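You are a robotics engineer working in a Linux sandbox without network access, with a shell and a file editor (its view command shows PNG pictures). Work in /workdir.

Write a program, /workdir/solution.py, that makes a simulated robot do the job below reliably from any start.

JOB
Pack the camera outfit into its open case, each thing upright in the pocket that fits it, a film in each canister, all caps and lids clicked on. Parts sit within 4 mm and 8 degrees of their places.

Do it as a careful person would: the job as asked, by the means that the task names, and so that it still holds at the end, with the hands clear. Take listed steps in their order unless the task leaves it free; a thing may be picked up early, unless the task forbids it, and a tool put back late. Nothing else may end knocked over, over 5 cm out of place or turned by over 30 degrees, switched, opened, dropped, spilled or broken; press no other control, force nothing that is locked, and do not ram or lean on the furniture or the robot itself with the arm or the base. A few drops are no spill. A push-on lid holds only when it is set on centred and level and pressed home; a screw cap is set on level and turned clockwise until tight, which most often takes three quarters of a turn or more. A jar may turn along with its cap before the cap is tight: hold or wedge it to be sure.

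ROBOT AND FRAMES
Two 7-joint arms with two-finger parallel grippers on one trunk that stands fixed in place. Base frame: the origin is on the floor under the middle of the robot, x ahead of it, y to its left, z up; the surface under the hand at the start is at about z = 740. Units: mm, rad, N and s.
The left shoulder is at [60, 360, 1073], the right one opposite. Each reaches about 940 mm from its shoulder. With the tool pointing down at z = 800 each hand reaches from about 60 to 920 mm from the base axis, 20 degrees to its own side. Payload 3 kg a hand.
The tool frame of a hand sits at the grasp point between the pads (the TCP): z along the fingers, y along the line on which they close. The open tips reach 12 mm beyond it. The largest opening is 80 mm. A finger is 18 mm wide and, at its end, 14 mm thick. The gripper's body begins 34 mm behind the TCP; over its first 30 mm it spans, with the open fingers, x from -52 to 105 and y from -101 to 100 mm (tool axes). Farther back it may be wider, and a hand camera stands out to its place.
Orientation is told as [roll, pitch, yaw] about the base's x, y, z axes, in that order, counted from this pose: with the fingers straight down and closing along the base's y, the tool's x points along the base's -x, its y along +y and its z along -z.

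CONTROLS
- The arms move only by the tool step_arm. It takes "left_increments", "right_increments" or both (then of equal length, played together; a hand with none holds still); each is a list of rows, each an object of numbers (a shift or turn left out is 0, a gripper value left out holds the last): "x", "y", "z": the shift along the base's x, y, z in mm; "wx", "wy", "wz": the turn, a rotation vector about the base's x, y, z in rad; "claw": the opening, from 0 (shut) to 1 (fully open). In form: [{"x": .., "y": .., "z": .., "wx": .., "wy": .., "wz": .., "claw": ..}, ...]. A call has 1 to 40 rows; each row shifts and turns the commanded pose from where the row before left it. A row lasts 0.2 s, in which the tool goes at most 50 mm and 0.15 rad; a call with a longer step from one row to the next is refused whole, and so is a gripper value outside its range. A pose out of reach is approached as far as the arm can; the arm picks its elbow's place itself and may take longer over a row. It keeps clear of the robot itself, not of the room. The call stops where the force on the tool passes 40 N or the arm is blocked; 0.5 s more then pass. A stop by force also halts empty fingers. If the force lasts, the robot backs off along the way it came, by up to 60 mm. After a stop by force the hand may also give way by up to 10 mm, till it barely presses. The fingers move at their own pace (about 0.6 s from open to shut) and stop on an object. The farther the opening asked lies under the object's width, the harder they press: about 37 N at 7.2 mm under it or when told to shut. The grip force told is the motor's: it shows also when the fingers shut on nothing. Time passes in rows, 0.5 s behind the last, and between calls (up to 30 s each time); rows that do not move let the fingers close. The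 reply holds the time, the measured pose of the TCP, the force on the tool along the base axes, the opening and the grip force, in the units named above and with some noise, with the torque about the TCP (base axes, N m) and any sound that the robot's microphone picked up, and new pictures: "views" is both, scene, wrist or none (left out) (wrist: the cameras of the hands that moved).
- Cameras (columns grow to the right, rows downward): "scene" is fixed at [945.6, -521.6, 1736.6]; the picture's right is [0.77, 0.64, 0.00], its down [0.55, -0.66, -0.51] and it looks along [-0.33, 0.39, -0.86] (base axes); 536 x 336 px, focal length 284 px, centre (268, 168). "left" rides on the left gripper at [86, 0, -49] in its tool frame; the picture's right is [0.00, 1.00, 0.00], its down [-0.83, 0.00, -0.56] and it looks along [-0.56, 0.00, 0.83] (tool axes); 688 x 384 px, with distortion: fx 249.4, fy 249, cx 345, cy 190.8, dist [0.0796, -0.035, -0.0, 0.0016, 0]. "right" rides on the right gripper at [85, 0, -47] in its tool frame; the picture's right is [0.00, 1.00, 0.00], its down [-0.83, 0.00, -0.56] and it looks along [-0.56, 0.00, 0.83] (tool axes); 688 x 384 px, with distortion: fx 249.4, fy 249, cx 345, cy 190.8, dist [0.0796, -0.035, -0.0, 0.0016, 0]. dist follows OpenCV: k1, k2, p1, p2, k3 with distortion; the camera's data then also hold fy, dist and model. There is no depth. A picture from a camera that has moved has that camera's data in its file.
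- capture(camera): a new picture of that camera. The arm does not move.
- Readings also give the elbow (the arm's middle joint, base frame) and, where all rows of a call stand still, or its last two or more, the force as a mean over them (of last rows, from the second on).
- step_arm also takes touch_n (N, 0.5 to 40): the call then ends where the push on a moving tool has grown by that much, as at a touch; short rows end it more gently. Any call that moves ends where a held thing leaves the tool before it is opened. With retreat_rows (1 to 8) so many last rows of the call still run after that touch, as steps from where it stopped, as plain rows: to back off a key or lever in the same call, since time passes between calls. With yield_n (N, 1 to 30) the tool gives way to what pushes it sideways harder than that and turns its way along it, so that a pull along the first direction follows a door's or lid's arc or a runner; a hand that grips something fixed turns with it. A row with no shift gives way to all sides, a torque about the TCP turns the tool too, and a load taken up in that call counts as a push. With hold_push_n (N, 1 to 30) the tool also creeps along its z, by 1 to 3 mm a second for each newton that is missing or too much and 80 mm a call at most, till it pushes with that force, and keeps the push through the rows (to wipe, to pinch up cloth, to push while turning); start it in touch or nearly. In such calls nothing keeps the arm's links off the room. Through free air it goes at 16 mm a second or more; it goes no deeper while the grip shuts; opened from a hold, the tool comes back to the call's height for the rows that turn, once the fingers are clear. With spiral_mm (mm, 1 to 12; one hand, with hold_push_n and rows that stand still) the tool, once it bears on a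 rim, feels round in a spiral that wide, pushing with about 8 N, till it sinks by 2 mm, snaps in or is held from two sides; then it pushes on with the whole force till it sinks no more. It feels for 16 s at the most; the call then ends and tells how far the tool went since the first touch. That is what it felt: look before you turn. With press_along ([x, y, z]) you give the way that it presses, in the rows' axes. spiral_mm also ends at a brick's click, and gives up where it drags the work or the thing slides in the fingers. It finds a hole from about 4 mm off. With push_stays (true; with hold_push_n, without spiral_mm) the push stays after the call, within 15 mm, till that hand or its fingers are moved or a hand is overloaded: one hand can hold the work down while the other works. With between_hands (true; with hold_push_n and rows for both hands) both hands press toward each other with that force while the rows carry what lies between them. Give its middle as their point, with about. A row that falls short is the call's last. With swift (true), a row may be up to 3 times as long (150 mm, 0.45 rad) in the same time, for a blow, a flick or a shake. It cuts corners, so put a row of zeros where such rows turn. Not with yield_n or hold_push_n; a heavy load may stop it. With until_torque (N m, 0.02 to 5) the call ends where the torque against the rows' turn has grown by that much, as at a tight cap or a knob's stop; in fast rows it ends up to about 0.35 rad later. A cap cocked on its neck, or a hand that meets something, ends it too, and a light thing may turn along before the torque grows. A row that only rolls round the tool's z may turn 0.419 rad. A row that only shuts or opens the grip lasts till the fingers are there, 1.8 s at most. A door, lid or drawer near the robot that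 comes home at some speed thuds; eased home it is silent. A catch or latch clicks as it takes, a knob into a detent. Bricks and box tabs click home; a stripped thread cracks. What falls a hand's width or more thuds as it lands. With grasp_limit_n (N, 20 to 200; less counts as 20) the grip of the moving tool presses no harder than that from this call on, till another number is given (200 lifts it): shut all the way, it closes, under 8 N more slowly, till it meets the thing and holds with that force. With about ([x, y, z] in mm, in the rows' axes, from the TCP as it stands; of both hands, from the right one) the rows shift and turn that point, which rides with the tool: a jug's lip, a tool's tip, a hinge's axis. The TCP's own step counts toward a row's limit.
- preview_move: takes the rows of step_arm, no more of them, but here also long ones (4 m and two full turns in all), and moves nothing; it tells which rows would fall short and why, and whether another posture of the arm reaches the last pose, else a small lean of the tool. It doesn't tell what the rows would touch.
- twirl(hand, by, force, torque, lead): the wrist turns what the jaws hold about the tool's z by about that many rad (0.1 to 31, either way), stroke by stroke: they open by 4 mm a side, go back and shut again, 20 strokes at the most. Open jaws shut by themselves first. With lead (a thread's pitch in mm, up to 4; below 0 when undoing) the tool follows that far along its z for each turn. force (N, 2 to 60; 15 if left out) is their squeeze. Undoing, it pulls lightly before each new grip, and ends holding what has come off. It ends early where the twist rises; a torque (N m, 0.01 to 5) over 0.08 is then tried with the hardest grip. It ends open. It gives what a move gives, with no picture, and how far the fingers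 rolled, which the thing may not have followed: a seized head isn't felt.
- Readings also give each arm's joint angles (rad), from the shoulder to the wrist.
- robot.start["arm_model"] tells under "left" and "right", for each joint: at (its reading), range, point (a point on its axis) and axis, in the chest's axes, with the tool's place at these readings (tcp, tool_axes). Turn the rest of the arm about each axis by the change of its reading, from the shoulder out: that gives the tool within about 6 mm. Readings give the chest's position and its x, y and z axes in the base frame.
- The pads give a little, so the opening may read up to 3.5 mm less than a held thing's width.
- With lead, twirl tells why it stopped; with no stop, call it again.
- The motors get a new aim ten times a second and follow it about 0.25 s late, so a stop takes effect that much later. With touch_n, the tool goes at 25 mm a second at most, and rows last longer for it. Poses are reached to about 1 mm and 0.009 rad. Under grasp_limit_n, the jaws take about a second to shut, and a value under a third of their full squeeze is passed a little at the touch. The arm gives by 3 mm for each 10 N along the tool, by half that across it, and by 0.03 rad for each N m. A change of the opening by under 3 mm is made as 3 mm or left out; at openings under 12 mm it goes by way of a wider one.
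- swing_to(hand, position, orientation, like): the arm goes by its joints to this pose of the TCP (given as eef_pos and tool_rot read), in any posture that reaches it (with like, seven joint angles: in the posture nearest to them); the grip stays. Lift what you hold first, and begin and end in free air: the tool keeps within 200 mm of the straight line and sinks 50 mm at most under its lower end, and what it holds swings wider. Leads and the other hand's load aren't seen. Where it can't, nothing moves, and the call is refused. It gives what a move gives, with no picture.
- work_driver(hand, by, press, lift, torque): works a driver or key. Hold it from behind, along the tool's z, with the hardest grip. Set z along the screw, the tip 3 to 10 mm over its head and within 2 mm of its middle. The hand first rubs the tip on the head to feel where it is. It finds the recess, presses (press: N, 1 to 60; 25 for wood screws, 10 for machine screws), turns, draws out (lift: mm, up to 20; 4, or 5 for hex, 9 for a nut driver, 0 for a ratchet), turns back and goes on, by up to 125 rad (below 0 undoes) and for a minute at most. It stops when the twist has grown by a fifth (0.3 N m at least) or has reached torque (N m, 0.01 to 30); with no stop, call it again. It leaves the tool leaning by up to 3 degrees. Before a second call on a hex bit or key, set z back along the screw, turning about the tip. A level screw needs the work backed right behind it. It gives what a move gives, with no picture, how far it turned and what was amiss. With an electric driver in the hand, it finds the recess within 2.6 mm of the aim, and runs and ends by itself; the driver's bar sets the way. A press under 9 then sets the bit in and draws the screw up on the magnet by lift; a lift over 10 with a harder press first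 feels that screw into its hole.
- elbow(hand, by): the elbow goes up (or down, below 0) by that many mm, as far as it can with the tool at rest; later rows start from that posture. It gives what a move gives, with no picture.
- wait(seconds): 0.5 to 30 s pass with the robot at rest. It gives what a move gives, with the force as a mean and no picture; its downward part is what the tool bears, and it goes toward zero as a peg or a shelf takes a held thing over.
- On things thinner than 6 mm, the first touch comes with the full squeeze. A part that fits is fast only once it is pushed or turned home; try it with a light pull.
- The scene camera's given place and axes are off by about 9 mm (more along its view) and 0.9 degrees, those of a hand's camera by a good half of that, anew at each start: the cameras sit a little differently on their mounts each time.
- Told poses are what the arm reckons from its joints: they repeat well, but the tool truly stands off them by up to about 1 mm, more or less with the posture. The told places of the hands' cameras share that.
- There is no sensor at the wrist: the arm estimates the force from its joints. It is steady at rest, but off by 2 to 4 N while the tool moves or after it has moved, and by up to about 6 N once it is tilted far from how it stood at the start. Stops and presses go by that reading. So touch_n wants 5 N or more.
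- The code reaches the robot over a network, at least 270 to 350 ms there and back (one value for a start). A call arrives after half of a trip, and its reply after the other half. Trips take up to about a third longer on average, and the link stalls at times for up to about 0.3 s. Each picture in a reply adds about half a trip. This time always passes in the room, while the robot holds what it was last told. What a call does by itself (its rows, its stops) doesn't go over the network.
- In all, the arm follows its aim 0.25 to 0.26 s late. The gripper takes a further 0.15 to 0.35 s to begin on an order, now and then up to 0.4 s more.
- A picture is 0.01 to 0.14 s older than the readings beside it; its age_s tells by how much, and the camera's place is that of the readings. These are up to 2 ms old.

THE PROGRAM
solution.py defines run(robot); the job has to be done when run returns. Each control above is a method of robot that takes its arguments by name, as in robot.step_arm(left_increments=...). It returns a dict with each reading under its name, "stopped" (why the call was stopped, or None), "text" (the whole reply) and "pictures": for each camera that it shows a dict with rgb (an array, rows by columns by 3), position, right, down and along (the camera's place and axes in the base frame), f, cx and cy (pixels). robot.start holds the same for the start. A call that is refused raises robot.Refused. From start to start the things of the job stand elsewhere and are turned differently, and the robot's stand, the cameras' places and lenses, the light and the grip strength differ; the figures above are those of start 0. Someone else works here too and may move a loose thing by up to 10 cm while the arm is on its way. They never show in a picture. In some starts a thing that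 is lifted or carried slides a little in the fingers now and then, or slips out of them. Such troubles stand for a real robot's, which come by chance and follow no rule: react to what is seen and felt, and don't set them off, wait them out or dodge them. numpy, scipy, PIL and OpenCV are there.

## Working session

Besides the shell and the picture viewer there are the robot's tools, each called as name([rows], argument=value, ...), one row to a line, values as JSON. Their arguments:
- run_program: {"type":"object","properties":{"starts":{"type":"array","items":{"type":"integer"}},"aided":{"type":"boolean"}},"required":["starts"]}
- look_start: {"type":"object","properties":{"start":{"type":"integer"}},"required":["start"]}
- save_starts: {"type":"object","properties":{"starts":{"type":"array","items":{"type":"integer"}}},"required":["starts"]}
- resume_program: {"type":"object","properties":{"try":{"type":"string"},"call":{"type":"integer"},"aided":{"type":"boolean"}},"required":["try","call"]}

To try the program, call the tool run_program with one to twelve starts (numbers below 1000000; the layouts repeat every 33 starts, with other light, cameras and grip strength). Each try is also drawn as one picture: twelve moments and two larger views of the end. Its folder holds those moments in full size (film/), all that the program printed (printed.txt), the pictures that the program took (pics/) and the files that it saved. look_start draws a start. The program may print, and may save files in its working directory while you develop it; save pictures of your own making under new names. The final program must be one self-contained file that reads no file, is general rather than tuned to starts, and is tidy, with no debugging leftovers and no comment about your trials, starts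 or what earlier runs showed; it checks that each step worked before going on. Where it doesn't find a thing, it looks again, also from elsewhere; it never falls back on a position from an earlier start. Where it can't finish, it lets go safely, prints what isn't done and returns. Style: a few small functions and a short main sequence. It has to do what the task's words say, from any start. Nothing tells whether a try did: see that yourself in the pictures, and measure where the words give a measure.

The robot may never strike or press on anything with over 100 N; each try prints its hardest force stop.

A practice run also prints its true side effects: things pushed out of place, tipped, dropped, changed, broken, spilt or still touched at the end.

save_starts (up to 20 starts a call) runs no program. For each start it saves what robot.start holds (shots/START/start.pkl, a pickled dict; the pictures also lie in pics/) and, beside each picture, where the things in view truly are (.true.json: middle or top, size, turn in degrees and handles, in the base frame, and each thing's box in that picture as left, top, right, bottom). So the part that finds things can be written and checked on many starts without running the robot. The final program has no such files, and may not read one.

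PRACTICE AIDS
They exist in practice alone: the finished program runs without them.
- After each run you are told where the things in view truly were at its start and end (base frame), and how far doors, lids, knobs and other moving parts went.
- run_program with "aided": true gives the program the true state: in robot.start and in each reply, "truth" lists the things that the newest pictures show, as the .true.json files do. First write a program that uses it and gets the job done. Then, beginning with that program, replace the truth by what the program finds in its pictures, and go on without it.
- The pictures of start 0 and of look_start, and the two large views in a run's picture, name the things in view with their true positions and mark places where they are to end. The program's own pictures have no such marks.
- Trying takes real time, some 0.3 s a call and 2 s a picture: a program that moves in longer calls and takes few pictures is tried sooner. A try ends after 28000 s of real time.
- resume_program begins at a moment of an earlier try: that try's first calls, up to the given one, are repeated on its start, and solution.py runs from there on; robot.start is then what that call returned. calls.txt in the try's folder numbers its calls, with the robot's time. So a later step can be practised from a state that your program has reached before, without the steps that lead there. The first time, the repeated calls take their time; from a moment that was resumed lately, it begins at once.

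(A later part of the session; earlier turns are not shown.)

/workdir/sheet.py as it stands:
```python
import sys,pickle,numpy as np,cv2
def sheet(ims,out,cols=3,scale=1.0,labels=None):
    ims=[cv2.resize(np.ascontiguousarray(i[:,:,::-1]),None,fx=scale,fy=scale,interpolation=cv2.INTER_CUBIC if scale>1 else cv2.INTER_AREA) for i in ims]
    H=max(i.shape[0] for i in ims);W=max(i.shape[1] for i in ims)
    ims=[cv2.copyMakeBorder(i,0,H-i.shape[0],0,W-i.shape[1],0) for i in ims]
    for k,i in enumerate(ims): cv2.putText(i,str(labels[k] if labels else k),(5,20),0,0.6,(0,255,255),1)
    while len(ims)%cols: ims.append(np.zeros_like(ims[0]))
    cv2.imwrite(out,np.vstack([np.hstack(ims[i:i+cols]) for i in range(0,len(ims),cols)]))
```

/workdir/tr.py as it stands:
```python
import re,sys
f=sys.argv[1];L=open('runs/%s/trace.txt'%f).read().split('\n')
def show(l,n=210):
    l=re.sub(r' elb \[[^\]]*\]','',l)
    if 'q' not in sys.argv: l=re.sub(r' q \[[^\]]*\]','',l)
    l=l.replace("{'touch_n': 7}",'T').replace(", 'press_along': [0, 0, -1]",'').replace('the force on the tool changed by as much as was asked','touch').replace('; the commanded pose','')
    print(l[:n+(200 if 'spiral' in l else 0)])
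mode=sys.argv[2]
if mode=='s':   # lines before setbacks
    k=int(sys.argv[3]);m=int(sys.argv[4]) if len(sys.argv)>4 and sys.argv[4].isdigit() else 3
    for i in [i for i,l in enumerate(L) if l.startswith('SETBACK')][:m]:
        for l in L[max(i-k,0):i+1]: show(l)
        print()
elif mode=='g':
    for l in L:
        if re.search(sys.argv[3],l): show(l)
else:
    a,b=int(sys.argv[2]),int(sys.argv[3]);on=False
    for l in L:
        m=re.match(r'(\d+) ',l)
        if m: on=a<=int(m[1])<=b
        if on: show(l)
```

```bash
cd /workdir && grep -h -B3 -A1 "passed\|40 N\|force limit" runs/025_start164/trace.txt runs/025_start159/trace.txt | sed 's/ q \[[^]]*\] elb \[[^]]*\]//' | cut -c1-300; python3 tr.py 025_start164 g "^[A-Z]" | cut -c1-110 | head -70
```

```text
seen [-0.109 -0.329  0.     0.     0.     0.   ] 0.77
181 385.1 r 1   [467.9, -313.4, 827.2] [0.0, -0.004, 0.597] F [1.6, 0.5, 2.1] w 48.8  
182 388.1 r 11 {'touch_n': 7}  [468.1, -313.0, 787.9] [0.0, -0.004, 0.597] F [0.8, -0.8, 1.9] w 48.8  
183 389.4 r 1  claw [468.3, -312.6, 787.8] [0.001, -0.002, 0.597] F [1.7, -0.8, 1.7] w 32.5 stopped in row 1 (right hand): the force on the tool passed its limit at 66 N (the readings are from after the ['stops so far: 1, the hardest at 66 N']
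184 391.0 r 4   [467.7, -314.7, 826.6] [0.001, -0.004, 0.597] F [2.4, -1.0, 2.0] w 32.8  ['stops so far: 1, the hardest at 66 N']
--
222 462.9 r 10 {'touch_n': 7}  [605.0, -196.5, 817.7] [-0.002, -0.003, 0.811] F [0.3, -1.5, 0.1] w 23.1  
lowered [-0.004  0.381 -3.513 -0.002 -0.003 -0.001]
seated True [-0.004  0.381 -3.513 -0.002 -0.003 -0.001]
223 464.1 r 1  claw [605.1, -196.5, 817.7] [-0.002, -0.003, 0.811] F [1.5, -0.6, 0.2] w 33.0 stopped in row 1 (right hand): the force on the tool passed its limit at 40 N (the readings are from after the ['stops so far: 1, the hardest at 40 N']
224 466.0 r 5   [605.0, -197.3, 861.1] [-0.002, -0.005, 0.811] F [1.9, -1.3, -1.0] w 33.0  ['stops so far: 1, the hardest at 40 N']
225 capture right log 64 after:film
PACK canister lid [ 692. -644.] right [14.5  0.   0.   0. ] 6.0 6.0
226 469.2 r 1  claw [605.0, -197.3, 861.2] [-0.002, -0.003, 0.811] F [1.8, -1.2, -0.7] w 55.1  ['stops so far: 1, the hardest at 40 N']
227 471.3 r 6   [620.5, -334.1, 870.4] [0.0, -0.001, 0.002] F [0.7, -1.2, -0.1] w 55.1  ['stops so far: 1, the hardest at 40 N']
228 473.8 r 8   [691.5, -643.6, 794.4] [0.005, 0.0, 0.004] F [0.9, -0.2, -0.7] w 55.1  ['stops so far: 1, the hardest at 40 N']
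229 capture right log 65 hover:canister lid
seen [ 0.347 -0.622  0.     0.     0.     0.   ] 0.79
230 475.5 r 1   [691.4, -644.6, 794.7] [0.002, 0.0, 0.002] F [0.9, -1.4, -1.3] w 55.1  ['stops so far: 1, the hardest at 40 N']
231 478.5 r 11 {'touch_n': 7}  [691.6, -644.2, 755.0] [0.002, -0.002, 0.002] F [1.1, -1.8, 1.0] w 55.1  ['stops so far: 1, the hardest at 40 N']
232 480.5 r 1  claw [691.6, -644.3, 755.1] [0.002, -0.002, 0.002] F [1.1, -1.9, 1.0] w 38.0  ['stops so far: 1, the hardest at 40 N']
233 482.1 r 4   [691.3, -643.9, 795.5] [0.002, -0.002, 0.002] F [0.9, -0.9, -1.1] w 38.0  ['stops so far: 1, the hardest at 40 N']
234 capture right log 66 lifted:canister lid
held [ 0.367  0.119 -0.001  0.     0.     0.   ] 0.72
235 488.6 r 24   [605.6, -195.6, 900.3] [0.0, 0.002, 0.814] F [0.9, -2.2, -1.3] w 38.0  ['stops so far: 1, the hardest at 40 N']
236 capture right log 67 seat:canister lid
237 490.6 r 3   [605.5, -195.6, 855.5] [0.0, 0.002, 0.812] F [0.8, -1.2, 0.2] w 38.0  ['stops so far: 1, the hardest at 40 N']
238 capture right log 68 seat:canister lid
base [ 0.26 -1.72  0.    0.    0.    0.  ] 117 117
DEAF canister lid
239 492.9 r 4   [605.7, -197.6, 829.7] [0.0, 0.002, 0.812] F [0.7, -1.4, -0.1] w 38.0  ['stops so far: 1, the hardest at 40 N']
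240 494.0 r 1   [606.9, -198.7, 829.5] [0.0, 0.002, 0.812] F [1.1, -1.4, -1.1] w 38.0  ['stops so far: 1, the hardest at 40 N']
241 496.1 r 5 {'touch_n': 7}  [606.8, -197.9, 817.8] [0.0, 0.002, 0.813] F [0.8, -0.6, -0.1] w 37.6 stopped in row 5 (right hand): the force on the tool changed by as much as was asked; the commanded pose now l ['stops so far: 1, the hardest at 40 N']
lowered [0.13  0.432 3.487 0.    0.002 0.001]
242 499.6 r 15 {'touch_n': 27}  [607.3, -197.9, 811.4] [-0.002, -0.002, 0.812] F [0.4, -1.8, 2.1] w 37.3 stopped in row 13 (right hand): the force on the tool changed by as much as was asked; the commanded pose now  ['heard: snap', 'stops so far: 1, the hardest at 40 N']
pressed -2.9
243 516.8 r 12 {'hold_push_n': 10, 'press_along': [0, 0, -1], 'spiral_mm': 3}  [605.4, -199.4, 811.3] [0.002, 0.011, 0.822] F [0.4, -0.7, 8.5] w 37.3  ['the right tool went since the first touch: [-1.7, -1.5, -0.2]', 'stops so far: 1, the hardest at 40 N']
244 519.5 r 11 {'touch_n': 27}  [607.2, -198.0, 809.3] [-0.002, 0.002, 0.841] F [-0.4, -2.0, 2.8] w 37.3 stopped in row 9 (right hand): the force on the tool changed by as much as was asked; the commanded pose now l ['stops so far: 1, the hardest at 40 N']
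pressed -5.0
245 521.1 r 4   [607.1, -198.4, 831.0] [-0.002, 0.002, 0.843] F [0.8, -0.7, -0.8] w 37.3  ['stops so far: 1, the hardest at 40 N']
246 capture right log 69 seat:canister lid
along 2.4830089 2.3570838
247 522.7 r 1   [607.1, -198.4, 835.8] [-0.002, 0.002, 0.815] F [1.2, -1.1, -0.8] w 37.3  ['stops so far: 1, the hardest at 40 N']
248 523.7 r 1   [607.8, -197.0, 835.8] [-0.002, 0.002, 0.815] F [0.3, -1.3, -1.1] w 37.3  ['stops so far: 1, the hardest at 40 N']
249 524.8 r 1   [606.9, -198.2, 834.7] [0.0, 0.002, 0.806] F [1.7, -1.2, -0.6] w 37.3  ['stops so far: 1, the hardest at 40 N']
250 525.8 r 1   [606.9, -198.2, 834.6] [0.0, 0.002, 0.806] F [1.7, -1.3, -0.7] w 37.3  ['stops so far: 1, the hardest at 40 N']
251 526.9 r 1   [607.7, -198.2, 833.0] [0.009, -0.002, 0.815] F [0.3, -1.2, -0.4] w 37.3  ['stops so far: 1, the hardest at 40 N']
252 529.0 r 6 {'touch_n': 7}  [607.2, -197.9, 811.3] [-0.004, -0.003, 0.817] F [0.9, -2.7, -0.8] w 37.3  ['stops so far: 1, the hardest at 40 N']
lowered [ 0.     0.1   -3.013 -0.004 -0.003  0.005]
253 531.9 r 11 {'touch_n': 27}  [607.5, -197.3, 809.4] [-0.004, -0.003, 0.817] F [1.3, -1.7, 0.5] w 37.3 stopped in row 10 (right hand): the force on the tool changed by as much as was asked; the commanded pose now  ['stops so far: 1, the hardest at 40 N']
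pressed -4.9
seated True [ 0.83   1.032 -4.913 -0.004 -0.003  0.005]
254 533.4 r 1  claw [607.4, -197.7, 808.9] [-0.004, -0.003, 0.817] F [1.6, -1.8, -1.0] w 48.5  ['stops so far: 1, the hardest at 40 N']
255 535.2 r 5   [606.7, -198.9, 853.8] [0.009, -0.003, 0.817] F [1.3, -1.7, -0.7] w 48.5  ['stops so far: 1, the hardest at 40 N']
256 capture right log 70 after:canister lid
PACK canister [ 471. -341.] right [46.  0.  0.  0.] 6.0 6.0
257 537.8 r 1  claw [606.8, -199.1, 853.6] [0.007, -0.003, 0.817] F [1.0, -1.8, -0.7] w 48.5  ['stops so far: 1, the hardest at 40 N']
258 540.4 r 5   [471.3, -341.1, 825.9] [0.003, 0.0, 0.6] F [0.7, -1.8, -1.1] w 48.5  ['stops so far: 1, the hardest at 40 N']
259 capture right log 71 hover:canister
seen [-0.199 -0.559  0.     0.     0.     0.   ] 0.87
260 542.9 r 1   [470.5, -342.4, 825.8] [0.003, 0.0, 0.6] F [0.3, -1.9, -1.1] w 48.5  ['stops so far: 1, the hardest at 40 N']
261 545.7 r 10 {'touch_n': 7}  [470.4, -342.3, 785.9] [0.003, 0.0, 0.6] F [1.7, -1.0, 0.6] w 48.5  ['stops so far: 1, the hardest at 40 N']
262 547.2 r 1  claw [470.1, -342.3, 786.0] [0.003, 0.0, 0.6] F [1.6, -0.9, 0.8] w 33.0  ['stops so far: 1, the hardest at 40 N']
263 549.0 r 5   [469.7, -342.4, 825.4] [0.005, 0.0, 0.6] F [1.6, -1.3, -0.5] w 33.0  ['stops so far: 1, the hardest at 40 N']
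264 capture right log 72 lifted:canister
held [-1.026 -0.087  0.     0.     0.     0.   ] 0.76
265 552.3 r 8   [519.6, -212.1, 870.6] [0.004, -0.005, 0.813] F [1.4, -1.1, -1.2] w 33.0  ['stops so far: 1, the hardest at 40 N']
266 554.4 r 6   [605.2, -148.2, 883.1] [-0.004, 0.0, 0.812] F [1.4, -1.8, -1.0] w 33.0  ['stops so far: 1, the hardest at 40 N']
267 capture right log 73 seat:canister
268 556.4 r 3   [605.3, -148.2, 838.2] [-0.004, -0.002, 0.812] F [1.8, -1.9, -1.0] w 33.0  ['stops so far: 1, the hardest at 40 N']
269 capture right log 74 seat:canister
track [-0.061  0.025  0.     0.     0.     0.   ] 144 163
270 558.6 r 1   [605.4, -148.6, 835.4] [-0.004, 0.0, 0.812] F [1.9, -2.4, -0.5] w 33.0  ['stops so far: 1, the hardest at 40 N']
271 559.6 r 1   [604.3, -147.7, 834.4] [-0.004, 0.0, 0.812] F [0.6, -1.8, -0.5] w 33.0  ['stops so far: 1, the hardest at 40 N']
272 560.7 r 1   [604.7, -147.0, 833.4] [0.005, 0.0, 0.814] F [1.0, -1.4, -1.1] w 33.0  ['stops so far: 1, the hardest at 40 N']
273 561.8 r 1   [605.3, -148.6, 833.8] [0.004, 0.0, 0.812] F [1.4, -1.0, -0.7] w 33.0  ['stops so far: 1, the hardest at 40 N']
274 562.9 r 1   [604.7, -147.3, 832.7] [0.004, 0.0, 0.813] F [1.7, -1.6, -0.8] w 33.0  ['stops so far: 1, the hardest at 40 N']
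275 566.1 r 10 {'touch_n': 7}  [605.2, -147.0, 798.2] [0.002, 0.0, 0.812] F [1.2, -1.5, 0.1] w 33.0 stopped in row 10 (right hand): the force on the tool changed by as much as was asked; the commanded pose now  ['stops so far: 1, the hardest at 40 N']
lowered [ 0.267  0.75  -0.013  0.002  0.    -0.   ]
seated True [ 0.267  0.75  -0.013  0.002  0.    -0.   ]
276 567.5 r 1  claw [605.2, -147.0, 798.1] [0.002, 0.0, 0.812] F [1.2, -1.4, -0.1] w 41.9  ['stops so far: 1, the hardest at 40 N']
277 569.4 r 5   [604.2, -148.2, 837.8] [0.002, 0.0, 0.812] F [1.1, -1.5, -0.7] w 41.9  ['stops so far: 1, the hardest at 40 N']
278 capture right log 75 after:canister
PACK film [ 658. -547.] right [45.  0.  0.  0.] 6.0 5.1
279 572.2 r 1  claw [604.2, -148.0, 837.8] [-0.005, 0.005, 0.812] F [0.6, -1.5, -0.6] w 38.9  ['stops so far: 1, the hardest at 40 N']
280 574.4 r 5   [619.3, -326.3, 869.8] [-0.002, 0.002, 0.813] F [0.8, -2.4, -1.0] w 38.9  ['stops so far: 1, the hardest at 40 N']
281 576.4 r 6   [658.8, -547.1, 825.4] [0.002, -0.003, 0.199] F [0.6, -0.5, -0.6] w 38.9  ['stops so far: 1, the hardest at 40 N']
282 capture right log 76 hover:film
seen [ 0.377 -0.068  0.     0.     0.     0.   ] 0.7
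283 578.1 r 1   [658.7, -546.7, 825.4] [-0.002, -0.005, 0.202] F [0.4, -2.0, -0.5] w 38.9  ['stops so far: 1, the hardest at 40 N']
284 581.2 r 11 {'touch_n': 7}  [658.7, -547.0, 784.6] [-0.002, -0.003, 0.202] F [1.6, -2.6, 0.6] w 38.9  ['stops so far: 1, the hardest at 40 N']
285 582.6 r 1  claw [658.7, -547.2, 785.0] [-0.002, 0.0, 0.201] F [1.9, -1.6, 0.0] w 23.1  ['stops so far: 1, the hardest at 40 N']
286 584.5 r 5   [658.4, -546.7, 825.1] [-0.002, 0.0, 0.202] F [1.0, -1.2, -1.3] w 23.1  ['stops so far: 1, the hardest at 40 N']
287 capture right log 77 lifted:film
held [-0.248 -0.172 -0.     0.     0.     0.   ] 0.67
288 590.3 r 21   [606.0, -147.9, 907.4] [-0.003, 0.0, 0.808] F [1.5, -1.1, -0.7] w 23.1  ['stops so far: 1, the hardest at 40 N']
289 capture right log 78 seat:film
290 592.5 r 3   [605.9, -147.3, 862.1] [-0.003, -0.001, 0.808] F [0.9, -1.1, -0.8] w 23.1  ['stops so far: 1, the hardest at 40 N']
291 capture right log 79 seat:film
base [-0.24 -0.06  0.    0.    0.    0.  ] 89 89
292 594.3 r 1   [606.1, -148.1, 858.9] [-0.003, -0.001, 0.808] F [1.7, -2.3, -1.0] w 23.1  ['stops so far: 1, the hardest at 40 N']
293 595.3 r 1   [604.8, -147.2, 859.1] [-0.004, -0.002, 0.817] F [1.4, -2.3, -0.4] w 23.1  ['stops so far: 1, the hardest at 40 N']
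294 596.4 r 1   [605.0, -147.2, 857.7] [0.001, 0.007, 0.806] F [0.7, -1.6, -1.3] w 23.1  ['stops so far: 1, the hardest at 40 N']
295 597.4 r 1   [606.1, -147.1, 857.9] [-0.003, -0.002, 0.817] F [0.5, -1.6, -0.5] w 23.1  ['stops so far: 1, the hardest at 40 N']
296 598.5 r 1   [604.6, -147.3, 856.6] [-0.003, 0.0, 0.817] F [0.8, -1.1, -0.1] w 23.1  ['stops so far: 1, the hardest at 40 N']
297 601.3 r 10 {'touch_n': 7}  [605.3, -147.6, 819.0] [0.003, -0.005, 0.808] F [1.1, -1.7, 0.4] w 23.1  ['stops so far: 1, the hardest at 40 N']
lowered [ 0.01  -0.294 -2.213  0.003 -0.005 -0.004]
seated True [ 0.01  -0.294 -2.213  0.003 -0.005 -0.004]
298 602.6 r 1  claw [605.4, -147.5, 819.2] [0.003, -0.005, 0.808] F [1.1, -1.7, 0.6] w 33.3  ['stops so far: 1, the hardest at 40 N']
299 604.4 r 5   [605.0, -147.8, 861.4] [-0.003, 0.0, 0.806] F [1.7, -0.7, -0.9] w 33.3  ['stops so far: 1, the hardest at 40 N']
300 capture right log 80 after:film
PACK canister lid [ 704. -435.] right [14.5  0.   0.   0. ] 6.0 6.0
301 607.2 r 1  claw [605.0, -147.6, 861.6] [-0.003, 0.0, 0.808] F [1.6, -0.7, -0.8] w 55.1  ['stops so far: 1, the hardest at 40 N']
302 608.5 r 2   [620.5, -215.3, 871.3] [-0.001, -0.002, 0.808] F [2.0, -1.8, -0.4] w 55.1  ['stops so far: 1, the hardest at 40 N']
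303 610.5 r 6   [704.8, -436.0, 794.4] [0.005, -0.001, 0.4] F [0.8, -1.2, -0.5] w 55.1  ['stops so far: 1, the hardest at 40 N']
304 capture right log 81 hover:canister lid
seen [ 0.833 -1.417  0.     0.     0.     0.   ] 0.04
SETBACK the canister lid is not where it was
305 612.5 r 2   [704.3, -435.5, 875.3] [0.002, -0.004, 0.401] F [1.5, -1.7, -0.2] w 55.1  ['stops so far: 1, the hardest at 40 N']
306 616.0 r 9   [471.3, -150.8, 1025.1] [-0.002, 0.199, 0.0] F [1.0, -1.6, 0.5] w 55.1  ['stops so far: 1, the hardest at 40 N']
307 capture right log 82 look:
308 619.5 r 7   [470.3, -449.3, 1025.7] [-0.002, 0.199, 0.002] F [1.6, -2.5, 0.8] w 55.1  ['stops so far: 1, the hardest at 40 N']
309 capture right log 83 look:
310 621.9 r 5   [690.6, -480.2, 1025.6] [0.002, 0.306, -0.002] F [0.2, -2.1, -0.2] w 55.1  ['stops so far: 1, the hardest at 40 N']
311 capture right log 84 look:
312 625.3 r 6   [690.2, -231.3, 1025.7] [0.002, 0.304, 0.0] F [0.1, -2.3, 0.3] w 55.1  ['stops so far: 1, the hardest at 40 N']
313 capture right log 85 look:
314 629.1 r 12   [750.3, -480.8, 1026.5] [0.002, 0.302, 1.602] F [0.9, -1.6, -0.5] w 55.1  ['stops so far: 1, the hardest at 40 N']
315 capture right log 86 look:
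316 633.6 r 11   [900.1, -499.3, 1025.4] [0.003, 0.602, 3.002] F [2.6, -1.4, -1.7] w 55.1  ['stops so far: 1, the hardest at 40 N']
317 capture right log 87 look:
318 635.7 r 1 {'hand': 'right', 'by': 200}  [900.1, -499.2, 1025.8] [0.003, 0.602, 3.002] F [3.1, -1.8, -2.2] w 55.1  ['stops so far: 1, the hardest at 40 N']
319 638.0 r 7   [900.1, -219.4, 1025.7] [0.0, 0.601, -2.986] F [1.4, -1.4, -2.1] w 55.1  ['stops so far: 1, the hardest at 40 N']
320 capture right log 88 look:
321 641.1 r 5   [860.2, -30.4, 1025.0] [-0.002, 0.599, -2.785] F [2.1, -0.3, -3.2] w 55.1  ['stops so far: 1, the hardest at 40 N']
322 capture right log 89 look:
323 645.4 r 10   [560.5, -348.8, 1025.9] [0.0, 0.302, 3.102] F [1.9, -1.1, -1.0] w 55.1  ['stops so far: 1, the hardest at 40 N']
324 capture right log 90 look:
stock [('flash unit', [882.0, 180.0]), ('canister', [873.0, -561.0]), ('film', [549.0, -352.0]), ('small lens cap', [602.0, -412.0]), ('camera', [764.0, 393.0]), ('medium lens cap', [394.0, -448.0]), ('long lens', [672.0, 236.0]), ('light meter', [445.0, 274.0]), ('medium lens', [756.0, 181.0]), ('s
PACK canister lid [ 677. -478.] right [14.5  0.   0.   0. ] 6.0 6.0
325 650.9 r 1  claw [559.6, -350.3, 1025.6] [0.0, 0.302, 3.102] F [2.0, -1.1, -1.0] w 55.1  ['stops so far: 1, the hardest at 40 N']
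326 652.9 r 5   [620.3, -437.8, 870.8] [0.0, 0.302, 3.103] F [1.4, -0.8, -0.9] w 55.1  ['stops so far: 1, the hardest at 40 N']
327 657.8 r 20   [677.6, -477.8, 794.4] [0.0, 0.005, 0.396] F [0.5, -1.1, -0.3] w 55.1  ['stops so far: 1, the hardest at 40 N']
328 capture right log 91 hover:canister lid
seen [ 0.113 -0.407  0.     0.     0.     0.   ] 0.77
329 659.5 r 1   [677.7, -477.8, 794.6] [0.0, 0.005, 0.396] F [0.5, -0.9, -0.1] w 55.1  ['stops so far: 1, the hardest at 40 N']
330 662.7 r 11 {'touch_n': 7}  [677.7, -478.4, 754.9] [0.0, 0.005, 0.396] F [1.1, -1.9, -0.4] w 55.1  ['stops so far: 1, the hardest at 40 N']
< truncated lines 148-519 >
....012] F [0.7, -1.3, -0.2] w 74.9  ['stops so far: 1, the hardest at 40 N']
615 capture right log 157 hover:large lens cap
seen [ 0.06  -0.028  0.     0.     0.     0.   ] 0.71
616 1179.4 r 1   [707.5, -372.3, 794.9] [0.002, 0.0, 1.012] F [0.7, -1.4, -0.4] w 74.9  ['stops so far: 1, the hardest at 40 N']
617 1182.5 r 11 {'touch_n': 7}  [707.3, -372.5, 754.2] [0.002, 0.0, 1.012] F [1.5, -1.8, -0.2] w 74.9  ['stops so far: 1, the hardest at 40 N']
618 1184.4 r 1  claw [707.4, -372.5, 754.5] [0.002, 0.0, 1.012] F [1.6, -2.0, -0.3] w 56.1  ['stops so far: 1, the hardest at 40 N']
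619 1186.3 r 5   [707.4, -372.5, 794.8] [0.002, 0.0, 1.012] F [1.4, -1.3, -1.4] w 56.1  ['stops so far: 1, the hardest at 40 N']
620 capture right log 158 lifted:large lens cap
held [-0.252 -0.064  0.     0.     0.     0.   ] 0.74
621 1188.2 r 2   [707.5, -372.6, 814.8] [0.002, 0.0, 1.012] F [1.0, -2.1, -0.7] w 56.1  ['stops so far: 1, the hardest at 40 N']
622 1191.7 r 13   [652.7, -150.2, 932.2] [-0.004, 0.002, 0.819] F [2.0, -2.4, -0.4] w 56.1  ['stops so far: 1, the hardest at 40 N']
623 capture right log 159 seat:large lens cap
624 1193.9 r 4   [697.7, -149.9, 886.7] [-0.004, 0.002, 0.819] F [1.5, -2.6, -0.7] w 56.1  ['stops so far: 1, the hardest at 40 N']
625 capture right log 160 seat:large lens cap
base [-0.97 -0.51  0.    0.    0.    0.  ] 70 78
626 1196.4 r 4   [696.8, -149.9, 860.6] [-0.004, 0.002, 0.819] F [0.5, -1.6, 0.0] w 56.1  ['stops so far: 1, the hardest at 40 N']
627 1197.5 r 1   [696.0, -151.1, 860.9] [-0.003, 0.002, 0.81] F [0.8, -1.4, -0.4] w 56.1  ['stops so far: 1, the hardest at 40 N']
628 1199.5 r 5 {'touch_n': 7}  [696.3, -151.2, 847.8] [-0.002, 0.002, 0.81] F [0.5, -2.0, 0.9] w 56.1 stopped in row 5 (right hand): the force on the tool changed by as much as was asked; the commanded pose now l ['stops so far: 1, the hardest at 40 N']
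lowered [ 0.035 -0.08   1.087 -0.002  0.002 -0.001]
629 1202.8 r 14 {'touch_n': 27}  [696.8, -151.2, 846.5] [-0.003, -0.011, 0.81] F [1.8, -2.0, -0.3] w 56.1 stopped in row 12 (right hand): the force on the tool changed by as much as was asked; the commanded pose now  ['heard: snap', 'stops so far: 1, the hardest at 40 N']
pressed -0.2
seated True [ 0.535 -0.08  -0.213 -0.003 -0.011 -0.001]
630 1204.2 r 1  claw [695.8, -151.2, 846.5] [0.002, -0.004, 0.81] F [1.8, -2.1, -0.2] w 67.0  ['stops so far: 1, the hardest at 40 N']
631 1206.1 r 5   [696.0, -151.2, 886.4] [0.0, 0.007, 0.81] F [-0.2, -2.6, -0.2] w 67.0  ['stops so far: 1, the hardest at 40 N']
632 capture right log 161 after:large lens cap
PACK camera [764. 393.] left [55.    0.    0.    3.14] 4.0 6.0
633 1211.5 r 12   [488.9, -591.8, 1029.5] [0.003, 0.0, -0.002] F [1.0, -1.2, 0.0] w 67.0  ['stops so far: 1, the hardest at 40 N']
634 1212.7 l 1  claw [490.3, 590.6, 1029.9] [-0.002, 0.0, -0.002] F [-0.1, -0.4, 1.2] w 62.0  ['stops so far: 1, the hardest at 40 N']
635 1215.4 l 9   [762.5, 403.2, 834.0] [-0.005, 0.003, -0.879] F [-1.1, -1.4, 0.5] w 62.0  ['stops so far: 1, the hardest at 40 N']
636 capture left log 162 hover:camera
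seen [-0.205  0.252  0.     0.     0.     0.003] 0.51
637 1217.1 l 1   [762.7, 403.6, 834.4] [-0.003, -0.002, -0.876] F [-0.2, -1.1, 1.2] w 62.0  ['stops so far: 1, the hardest at 40 N']
638 1220.0 l 10 {'touch_n': 7}  [763.2, 403.5, 794.8] [-0.003, -0.002, -0.876] F [1.2, -1.9, 1.9] w 62.0  ['stops so far: 1, the hardest at 40 N']
639 1221.9 l 1  claw [763.2, 403.5, 795.0] [0.0, -0.002, -0.876] F [1.0, -2.0, 1.7] w 45.9  ['stops so far: 1, the hardest at 40 N']
640 1223.8 l 5   [762.7, 403.6, 835.1] [0.0, 0.0, -0.876] F [0.7, -1.5, -4.5] w 45.9  ['stops so far: 1, the hardest at 40 N']
641 capture left log 163 lifted:camera
held [-0.465  2.492  0.     0.     0.    -0.056] 0.49
642 1228.1 l 12   [719.7, 186.9, 869.3] [0.0, 0.0, -0.876] F [1.3, -0.8, -3.9] w 45.9  ['stops so far: 1, the hardest at 40 N']
643 1235.3 l 31   [654.5, -34.1, 891.4] [0.0, 0.0, 1.576] F [0.8, -1.3, -3.7] w 45.9  ['stops so far: 1, the hardest at 40 N']
644 capture left log 164 seat:camera
645 1237.0 l 1   [650.0, -33.4, 891.0] [0.0, 0.0, 1.576] F [0.7, -0.5, -2.8] w 45.9  ['stops so far: 1, the hardest at 40 N']
646 1238.6 l 4   [699.2, -33.7, 846.9] [0.002, 0.002, 1.585] F [0.7, -0.7, -2.8] w 45.9  ['stops so far: 1, the hardest at 40 N']
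647 capture left log 165 seat:camera
track [-0.383 -0.222  0.     0.     0.    -0.001] 76 82
648 1240.6 l 1   [699.4, -33.7, 843.1] [0.002, 0.002, 1.585] F [1.0, -0.9, -3.3] w 45.9  ['stops so far: 1, the hardest at 40 N']
649 1241.7 l 1   [698.4, -34.6, 842.8] [0.0, 0.002, 1.585] F [1.3, -1.1, -3.7] w 45.9  ['stops so far: 1, the hardest at 40 N']
650 1242.7 l 1   [698.4, -33.5, 842.7] [0.002, 0.002, 1.576] F [0.8, -1.4, -4.8] w 45.9  ['stops so far: 1, the hardest at 40 N']
651 1243.8 l 1   [697.4, -34.7, 842.1] [-0.005, -0.007, 1.576] F [1.6, -1.2, -5.0] w 45.9  ['stops so far: 1, the hardest at 40 N']
652 1244.9 l 1   [698.6, -34.4, 841.0] [0.001, 0.002, 1.58] F [1.2, -0.9, -3.4] w 45.9  ['stops so far: 1, the hardest at 40 N']
653 1246.6 l 10 {'touch_n': 7}  [698.6, -35.0, 834.6] [0.0, 0.002, 1.581] F [1.3, -0.8, -0.4] w 45.9 stopped in row 4 (left hand): the force on the tool changed by as much as was asked; the commanded pose now li ['stops so far: 1, the hardest at 40 N']
lowered [ 0.373 -0.842 27.387  0.     0.002 -0.   ]
654 1255.8 l 12 {'hold_push_n': 10, 'press_along': [0, 0, -1], 'spiral_mm': 5}  [697.1, -33.9, 806.3] [0.019, -0.017, 1.585] F [-0.2, -0.7, -0.3] w 45.5 stopped in row 12 (left hand): it sank and bears again, or is held from two sides; the commanded pose is now t ['the left tool went since the first
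seated True [-1.127  0.258 -0.913  0.019 -0.017  0.004]
655 1257.0 l 1  claw [697.1, -33.9, 806.5] [0.019, -0.017, 1.585] F [0.0, -0.1, 2.0] w 55.8  ['stops so far: 1, the hardest at 40 N']
656 1258.9 l 5   [697.9, -34.2, 846.6] [0.0, -0.004, 1.585] F [0.6, 0.2, 0.7] w 55.8  ['stops so far: 1, the hardest at 40 N']
657 capture left log 166 after:camera
PACK flash unit [882. 180.] left [68.12  0.    0.3   1.57] 6.0 6.0
658 1262.1 l 2   [653.0, -34.7, 882.0] [0.0, -0.002, 1.585] F [0.3, -0.6, 2.4] w 55.8  ['stops so far: 1, the hardest at 40 N']
659 1263.2 l 1   [653.2, -33.9, 862.8] [0.0, -0.002, 1.585] F [-0.6, -1.4, 2.8] w 55.8  ['stops so far: 1, the hardest at 40 N']
660 1264.7 l 1  claw [653.3, -33.8, 861.7] [0.0, -0.002, 1.576] F [0.4, -0.8, 2.2] w 47.9  ['stops so far: 1, the hardest at 40 N']
661 1266.7 l 1 {'hand': 'left', 'by': 200}  [653.1, -34.2, 862.0] [0.0, -0.003, 1.576] F [-0.8, -0.3, 1.3] w 47.9  ['stops so far: 1, the hardest at 40 N']
662 1268.2 l 3   [619.4, 95.3, 869.2] [-0.002, 0.002, 1.574] F [-0.4, -1.9, 1.6] w 47.9  ['stops so far: 1, the hardest at 40 N']
663 1275.2 l 31   [883.6, 178.8, 867.3] [0.0, 0.304, -2.726] F [0.3, -1.7, 1.2] w 47.9  ['stops so far: 1, the hardest at 40 N']
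664 1276.3 l 1   [883.6, 179.3, 847.2] [0.0, 0.305, -2.723] F [0.1, -1.3, 2.0] w 47.9  ['stops so far: 1, the hardest at 40 N']
665 capture left log 167 hover:flash unit
seen [ 0.244  0.564  0.     0.     0.    -0.014] 0.81
666 1278.0 l 1   [883.6, 180.0, 847.0] [0.0, 0.305, -2.732] F [0.8, -1.1, 2.1] w 47.9  ['stops so far: 1, the hardest at 40 N']
667 1280.8 l 10 {'touch_n': 7}  [883.2, 180.3, 806.6] [0.0, 0.305, -2.732] F [0.5, -1.3, 2.1] w 47.9  ['stops so far: 1, the hardest at 40 N']
668 1282.8 l 1  claw [883.4, 180.4, 806.9] [-0.003, 0.298, -2.731] F [0.2, -1.4, 2.3] w 32.0  ['stops so far: 1, the hardest at 40 N']
669 1284.6 l 5   [882.8, 179.7, 846.3] [-0.004, 0.295, -2.731] F [0.1, -0.5, -0.3] w 32.0  ['stops so far: 1, the hardest at 40 N']
670 capture left log 168 lifted:flash unit
held [-0.151 -0.155  0.001  0.    -0.     0.003] 0.84
671 1293.5 l 35   [722.6, 184.2, 868.6] [0.0, 0.297, 0.009] F [0.7, -1.4, 0.6] w 32.0  ['stops so far: 1, the hardest at 40 N']
672 1297.0 l 13   [605.5, -35.6, 901.6] [0.0, 0.295, 0.009] F [-1.4, -1.1, 0.1] w 32.0  ['stops so far: 1, the hardest at 40 N']
673 capture left log 169 seat:flash unit
674 1299.1 l 3   [605.1, -35.8, 856.5] [0.0, 0.297, 0.009] F [0.3, 0.2, 0.5] w 32.0  ['stops so far: 1, the hardest at 40 N']
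675 capture left log 170 seat:flash unit
track [-0.346 -0.256  0.     0.     0.    -0.   ] 77 77
676 1301.3 l 1   [605.1, -36.0, 854.6] [0.0, 0.297, 0.009] F [0.3, 0.3, 0.2] w 32.0  ['stops so far: 1, the hardest at 40 N']
677 1302.4 l 1   [603.1, -36.0, 853.7] [0.0, 0.297, 0.009] F [0.0, -0.4, -0.4] w 32.0  ['stops so far: 1, the hardest at 40 N']
678 1305.5 l 10 {'touch_n': 7}  [603.0, -35.8, 819.0] [0.0, 0.297, 0.009] F [0.9, -1.5, 1.7] w 32.0 stopped in row 10 (left hand): the force on the tool changed by as much as was asked; the commanded pose now l ['stops so far: 1, the hardest at 40 N']
lowered [-0.267 -0.105 -0.113 -0.    -0.003 -0.001]
seated True [-0.267 -0.105 -0.113 -0.    -0.003 -0.001]
679 1307.2 l 1  claw [603.2, -35.7, 819.0] [-0.002, 0.306, 0.017] F [0.1, -1.5, 2.0] w 40.9  ['stops so far: 1, the hardest at 40 N']
680 1309.1 l 5   [602.9, -35.9, 859.2] [0.0, 0.297, 0.009] F [0.5, -1.2, 0.7] w 40.9  ['stops so far: 1, the hardest at 40 N']
681 capture left log 171 after:flash unit
PACK light meter [445. 274.] left [57.  0.  0.  0.] 6.0 6.0
682 1312.2 l 1  claw [602.9, -35.9, 858.9] [0.0, 0.297, 0.009] F [0.5, -1.3, 0.7] w 68.0  ['stops so far: 1, the hardest at 40 N']
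683 1313.9 l 4   [519.1, 93.9, 870.1] [-0.003, 0.295, 0.007] F [1.0, -0.5, 1.3] w 68.0  ['stops so far: 1, the hardest at 40 N']
684 1316.1 l 5   [445.6, 275.1, 836.4] [-0.002, 0.0, -0.577] F [1.2, -1.0, 0.5] w 68.0  ['stops so far: 1, the hardest at 40 N']
685 capture left log 172 hover:light meter
seen [ 0.122 -0.107  0.     0.     0.    -0.001] 0.8
686 1317.8 l 1   [445.7, 274.9, 836.4] [-0.002, 0.002, -0.577] F [1.2, -1.0, 0.5] w 68.0  ['stops so far: 1, the hardest at 40 N']
687 1320.7 l 10 {'touch_n': 7}  [445.4, 274.8, 796.8] [-0.002, 0.002, -0.577] F [0.3, -1.1, 1.9] w 68.0  ['stops so far: 1, the hardest at 40 N']
688 1322.6 l 1  claw [445.4, 274.8, 796.9] [-0.002, 0.002, -0.577] F [0.6, -1.1, 1.6] w 52.1  ['stops so far: 1, the hardest at 40 N']
689 1324.5 l 5   [445.5, 275.0, 836.9] [-0.002, 0.002, -0.577] F [1.0, -0.2, -0.3] w 52.1  ['stops so far: 1, the hardest at 40 N']
690 capture left log 173 lifted:light meter
held [-0.681  0.512 -0.    -0.    -0.     0.003] 0.82
691 1329.5 l 16   [604.1, 24.5, 894.9] [0.004, 0.002, -1.555] F [0.5, -0.8, -0.2] w 52.1  ['stops so far: 1, the hardest at 40 N']
692 capture left log 174 seat:light meter
693 1331.5 l 3   [604.2, 24.5, 849.8] [0.004, 0.002, -1.564] F [1.0, -1.1, -0.3] w 52.1  ['stops so far: 1, the hardest at 40 N']
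694 capture left log 175 seat:light meter
track [-0.56   0.477  0.     0.     0.    -0.007] 55 56
695 1333.7 l 1   [603.6, 25.5, 846.2] [0.004, 0.002, -1.562] F [0.6, -1.8, 0.0] w 52.1  ['stops so far: 1, the hardest at 40 N']
696 1335.6 l 11 {'touch_n': 7}  [604.3, 25.5, 836.3] [0.009, 0.002, -1.56] F [-0.1, -1.7, 2.2] w 52.1 stopped in row 5 (left hand): the force on the tool changed by as much as was asked; the commanded pose now li ['stops so far: 1, the hardest at 40 N']
lowered [ 0.602 -0.137 27.187  0.009  0.002  0.007]
697 1342.0 l 12 {'hold_push_n': 10, 'press_along': [0, 0, -1], 'spiral_mm': 5}  [602.5, 23.7, 808.5] [-0.007, 0.0, -1.562] F [1.5, 0.8, 1.0] w 52.1 stopped in row 12 (left hand): it sank and bears again, or is held from two sides; the commanded pose is now t ['the left tool went since the first touc
seated True [-1.198 -1.937 -0.613 -0.007  0.     0.005]
698 1343.4 l 1  claw [602.5, 23.7, 808.5] [-0.005, 0.0, -1.562] F [2.0, 0.2, 0.8] w 61.1  ['stops so far: 1, the hardest at 40 N']
699 1345.3 l 5   [603.7, 26.5, 848.6] [0.0, 0.0, -1.569] F [1.3, 0.7, 1.8] w 61.1  ['stops so far: 1, the hardest at 40 N']
700 capture left log 176 after:light meter
701 1349.2 l 12   [519.2, 335.5, 870.9] [-0.002, -0.004, 0.005] F [0.6, -0.7, 1.8] w 61.1  ['stops so far: 1, the hardest at 40 N']
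702 1351.4 l 7   [488.8, 590.2, 1030.4] [-0.002, -0.003, 0.002] F [0.2, -2.6, 0.3] w 61.1  ['stops so far: 1, the hardest at 40 N']
real 2203.365573167801 cpu 98.215530024 MB 250
SLIDE ['canister lid'] [-60. 140.]
ASIDE short lens [779. 238.] [780. 372.] left 0.0 6.0
ASIDE camera [677. 253.] [636. 492.] left 0.0 6.0
SLIDE ['canister lid'] [  60.83278469 -140.57967596]
ASIDE canister lid [ 908. -173.] [ 780. -444.] right 0.6 6.0
SETBACK the canister lid slipped
SLIDE [] [  60.83278469 -140.57967596]
PACK canister [ 469. -313.] right [46.  0.  0.  0.] 6.0 6.0
PACK film [ 645. -401.] right [45.  0.  0.  0.] 6.0 5.1
PACK canister lid [ 726. -307.] right [14.5  0.   0.   0. ] 6.0 6.0
LAZY canister lid 0.0
SETBACK the canister lid did not go home
RIGHT upturned canister lid [ 587.01 -132.43  740.      0.      0.      0.4 ]
PACK canister lid [491. 541.] left [14.5  0.   0.   0. ] 6.0 6.0
DEAF canister lid
SETBACK the canister lid did not go home
RIGHT upturned canister lid [ 587.48 -131.59  740.      0.      0.     -0.19]
SETBACK the upturned canister lid slipped
PACK canister lid [ 527. -402.] right [14.5  0.   0.   0. ] 6.0 6.0
DEAF canister lid
SETBACK the canister lid did not go home
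RIGHT upturned canister lid [ 585.27 -127.84  740.      0.      0.      0.4 ]
PACK canister lid [492. 541.] left [14.5  0.   0.   0. ] 6.0 6.0
PACK canister [ 836. -244.] right [46.  0.  0.  0.] 6.0 6.0
PACK film [ 744. -379.] right [45.  0.  0.  0.] 6.0 5.1
PACK canister lid [ 641. -225.] right [14.5  0.   0.   0. ] 6.0 6.0
PACK canister [ 870. -446.] right [47.21  0.    0.15  0.  ] 6.0 6.0
PACK film [ 812. -347.] right [45.  0.  0.  0.] 6.0 5.1
PACK canister lid [ 877. -351.] right [15.71  0.    0.15  0.  ] 6.0 6.0
LAZY canister lid 0.15
SETBACK the canister lid did not go home
RIGHT upturned canister lid [587.31  84.96 740.     0.     0.    -0.01]
SETBACK the canister lid slipped
PACK canister lid [ 493. -390.] right [14.5  0.   0.   0. ] 6.0 6.0
LAZY canister lid 0.0
SETBACK the canister lid did not go home
RIGHT upturned canister lid [587.52  84.16 740.     0.     0.     0.21]
PACK canister lid [ 493. -564.] right [14.5  0.   0.   0. ] 6.0 6.0
SETBACK the canister lid did not go home
RIGHT upturned canister lid [587.24  84.44 740.     0.     0.     0.21]
PACK canister lid [ 493. -563.] right [14.5  0.   0.   0. ] 6.0 6.0
PACK short lens [780. 372.] left [43.21  0.   -0.15  0.  ] 6.0 6.0
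PACK small lens cap [ 681. -477.] right [14.5  0.   0.   0. ] 6.0 4.5
ASIDE medium lens [670. 407.] [540. 204.] left 0.0 6.0
PACK medium lens [539. 202.] right [47.  0.  0.  0.] 6.0 6.0
PACK medium lens cap [ 531. -239.] right [14.5  0.   0.   0. ] 6.0 4.5
SETBACK found no way to move the long lens
SETBACK found no way to move the long lens
SETBACK found no way to move the long lens
SETBACK found no way to move the long lens
SETBACK found no way to move the long lens
SETBACK found no way to move the long lens
SETBACK found no way to move the long lens
SETBACK found no way to move the long lens
```

```bash
cd /workdir && python3 tr.py 025_start163 g "^[A-Z]|^stands" | cut -c1-100 | tail -32; grep "passed its limit" runs/0[12]*/trace.txt | sed 's/ q \[[^]]*\] elb \[[^]]*\]//; s/stopped in row.*limit//; s/(the readings.*//; s/trace.txt//; s/runs.//' | cut -c1-190 | tail -20
```

```text
LAZY large lens cap 0.0
SETBACK the large lens cap did not go home
stands [-3.869  1.247  0.     0.     0.     0.   ] 0.25
SETBACK the large lens cap does not stand where it was put
PACK large lens cap [ 702. -176.] right [14.5  0.   0.   0. ] 6.0 4.5
LAZY large lens cap 0.0
SETBACK the large lens cap did not go home
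stands [ 0.161 -0.413  0.     0.     0.     0.   ] 0.65
RIGHT upturned large lens cap [ 708.16 -180.41  740.      0.      0.      0.79]
SETBACK the upturned large lens cap slipped
PACK large lens cap [ 633. -319.] right [14.5  0.   0.   0. ] 6.0 4.5
LAZY large lens cap 0.0
SETBACK the large lens cap did not go home
stands [ 0.063 -1.006  0.     0.     0.     0.   ] 0.64
RIGHT upturned large lens cap [ 708.06 -181.01  740.      0.      0.      0.8 ]
stands [3.108 0.638 0.    0.    0.    0.   ] 0.79
PACK large lens cap [495. 589.] left [14.5  0.   0.   0. ] 6.0 4.5
LAZY large lens cap 0.0
SETBACK the large lens cap did not go home
stands [0.38  0.957 0.    0.    0.    0.   ] 0.78
RIGHT upturned large lens cap [468.38 -11.04 740.     0.     0.    -0.4 ]
stands [-0.744 -0.202  0.     0.     0.     0.   ] 0.81
PACK large lens cap [491. 588.] left [14.5  0.   0.   0. ] 6.0 4.5
LAZY large lens cap 0.0
SETBACK the large lens cap did not go home
stands [0.056 0.191 0.    0.    0.    0.   ] 0.75
RIGHT upturned large lens cap [468.06 -11.81 740.     0.     0.    -0.4 ]
stands [0.083 1.3   0.    0.    0.    0.   ] 0.79
PACK large lens cap [492. 589.] left [14.5  0.   0.   0. ] 6.0 4.5
LAZY large lens cap 0.0
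SETBACK the large lens cap did not go home
stands [-0.75   0.252  0.     0.     0.     0.   ] 0.75
014_start18/:357 627.2 l 12 {'hold_push_n': 30, 'press_along': [0, 0, -1]}  [610.4, -53.0, 799.9] [-0.002, -0.004, -1.201] F [-0.6, 0.2, 2.2] w 44.4  at 44 N 
014_start19/:145 282.5 l 7   [598.8, 247.2, 794.3] [0.004, 0.003, 0.007] F [-1.8, 6.0, 0.3] w 3.9  at 40 N 
014_start19/:145 282.5 r 7   [603.3, -101.0, 795.5] [-0.002, 0.009, 0.007] F [0.3, 6.7, -0.6] w 3.9  at 40 N 
014_start19/:196 379.9 l 8   [538.1, 287.9, 791.8] [0.0, 0.007, 0.002] F [-3.1, 3.3, -0.4] w 3.9  at 40 N 
014_start19/:196 379.9 r 8   [542.0, -60.1, 793.2] [0.0, 0.009, 0.002] F [-1.6, 3.5, -1.7] w 3.9  at 40 N 
014_start23/:140 282.8 l 8   [558.2, 325.1, 793.2] [-0.002, 0.002, -0.005] F [-1.5, 6.1, -0.1] w 4.0  at 40 N 
014_start23/:140 282.8 r 8   [556.2, -23.8, 792.0] [-0.002, 0.009, -0.007] F [0.6, 4.7, 1.2] w 4.0  at 40 N 
016_start36/:165 387.1 r 14 {'touch_n': 7}  [444.6, 227.7, 782.2] [0.0, 0.0, 1.403] F [-0.7, -0.7, 0.3] w 43.8  at 40 N 
016_start36/:339 776.7 r 12 {'hold_push_n': 30, 'press_along': [0, 0, -1]}  [608.4, -97.9, 811.2] [-0.006, 0.0, 0.996] F [-0.5, 0.0, 2.6] w 37.8  at 50 N 
016_start50/:71 169.4 r 10 {'touch_n': 7}  [569.1, -264.2, 752.5] [-0.002, 0.002, 0.6] F [-2.4, -0.8, 7.1] w 55.1  at 40 N 
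018_start7/:115 228.2 l 11   [427.4, 468.1, 833.6] [0.003, -0.009, -0.201] F [-1.7, 1.2, 1.3] w 43.8  at 40 N 
022_start106/:626 1259.7 r 12 {'hold_push_n': 30, 'press_along': [0, 0, -1]}  [699.6, 50.1, 844.6] [0.0, -0.02, 0.796] F [0.2, -0.8, 4.3] w 56.7  at 40 N 
023_start145/:326 667.1 r 12 {'hold_push_n': 30, 'press_along': [0, 0, -1]}  [604.2, 4.2, 815.3] [-0.005, 0.0, 0.995] F [-0.6, -0.3, 2.4] w 37.4  at 68 N 
025_start159/:223 464.1 r 1  claw [605.1, -196.5, 817.7] [-0.002, -0.003, 0.811] F [1.5, -0.6, 0.2] w 33.0  at 40 N 
025_start164/:183 389.4 r 1  claw [468.3, -312.6, 787.8] [0.001, -0.002, 0.597] F [1.7, -0.8, 1.7] w 32.5  at 66 N 
```

```bash
cd /workdir && cat tj.py | head -70; cat tv.py | head -40
```

```text
import sol,sys,time,traceback
from tp import *
OUT=[]
sol.say=lambda *a:OUT.append(' '.join(map(str,a)));sol.mark=lambda *a:None
class R:
    def __init__(s):
        s.start={'text':'','stopped':None,'time_s':0}
        for h,y in(('left',520),('right',-520)): s.start.update({h+'_width':80,h+'_eef_pos':[340,y,1060],h+'_tool_rot':[0,0,0]})
def travel(self,goal,blocks):
    path=route(self.side,self.aim,goal,self.beads(),blocks)
    if path is None: raise Setback('no route %s %s %s'%(self.side,self.aim.round(2),goal.round(2)))
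    self.aim=self.pose=goal.copy()
Arm.travel=travel;Arm.unwind=lambda *a:None;Arm.jaws=lambda s,o:setattr(s,'width',o)
def pick_up(w,t,g,take):
    a=w.use(g.side);a.spread(take.opening,w.blocks());a.travel(compose(take.pose,g.hold)+UP,w.blocks());w.loose.remove(t);a.kind,a.hold,a.width=t.kind,g.hold,g.width;return a
def set_down(w,a,put):
    a.travel(compose(put.pose,a.hold)+UP,w.blocks());w.loose.append(Thing(a.kind,put.pose));a.kind=None;a.width=put.opening
def insert(w,a,seat,put):
    entry=compose(put.pose,a.hold)+UP;asides=np.array([entry+pose_of(x,0,z) for z in (45,25,10) for x in (0,-45)])
    for p in asides[clearance(a.side,asides,a.beads(),w.blocks())>8][:1]: a.travel(p,w.blocks())
    a.travel(entry,w.blocks());a.kind=None;a.width=put.opening;w.todo.remove(seat);w.packed.append(seat)
def slide(w,legs):
    for a in w.arms.values(): a.spread(20,w.blocks());a.travel(wall_hold(a.side,w.case)+UP,w.blocks());a.aim=a.pose=a.aim+sum(legs)
    w.case=w.case+sum(legs)
sol.pick_up,sol.set_down,sol.insert,sol.slide=pick_up,set_down,insert,slide
def world(s,seed=0):
    w=World(R());w.case,w.loose=layout(s);w.home=w.case;rng=np.random.default_rng(s+100*seed)
    w.mat=np.array([(x,y,740.) for x in range(230,1060,24) for y in range(-520,521,24)])
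    for k in w.missing():
        while 1:
            p=pose_of(rng.uniform(400,900),w.case[1]-rng.uniform(100,550),740)
            if np.hypot(p[0]-60,p[1]+360)<860 and distance(p[None,:3]+[0,0,5],placed(CASE_BULK,w.case)+blocks_of(w.loose))[0]>62: break
        w.loose.append(Thing(k,p))
    return w
if __name__=='__main__':
  for s in map(int,sys.argv[2:]) if sys.argv[2:] else range(33):
    w=world(s);OUT.clear();t=time.time();err=''
    try:
        n=0
        while w.todo and n<40: make_room(w) or fill(w,w.todo[0]);n+=1
    except Setback as e: err='FAIL %s'%e
    print(s,'%.0fs'%(time.time()-t),'aside',sum('ASIDE' in o for o in OUT),[o[6:] for o in OUT if 'SLIDE' in o],[o[5:] for o in OUT if 'PACK camera' in o],sum('ASIDE camera' in o for o in OUT),'left',len(w.todo),err,flush=True)
    if sys.argv[1]=='v': print('\n'.join(OUT))
import pickle,sys,time,glob,types
import sol
from sol import *
from sheet import sheet
np.set_printoptions(suppress=True,precision=2,linewidth=170)
def raw(f):
    L=[];F=open(f,'rb')
    try:
        while 1: x=pickle.load(F);L+=x if isinstance(x,list) else [x]
    except EOFError: return L
def load(f):
    L=raw(f);mounts={h:np.zeros(6) for h in('left','right')};tints={h:np.ones(3) for h in mounts}
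    for d in L:
        for p in d.get('pictures',{}).values():
            if p['rgb'].ndim<3: p['rgb']=cv2.imdecode(p['rgb'],1)
    def V(d,h): return View(d['pictures'][h],types.SimpleNamespace(mount=mounts[h],tint=tints[h],pose=np.r_[d[h+'_eef_pos'],d[h+'_tool_rot']],width=d[h+'_width']))
    for h in mounts:
        ds=[d for d in L[1:] if d['hand']==h]
        if not ds: continue
        v=V(ds[0],h);case=spot_case([v],POCKETS)[1];pts=to_base(case,np.array([(0,y,FOAM) for y in range(-140,141,10)],float))
        c=np.median([sample(v.rgb[...,k],v.project(pts)) for k in range(3)],axis=1);tints[h][:]=c[1]/c
    return L,mounts,V
```

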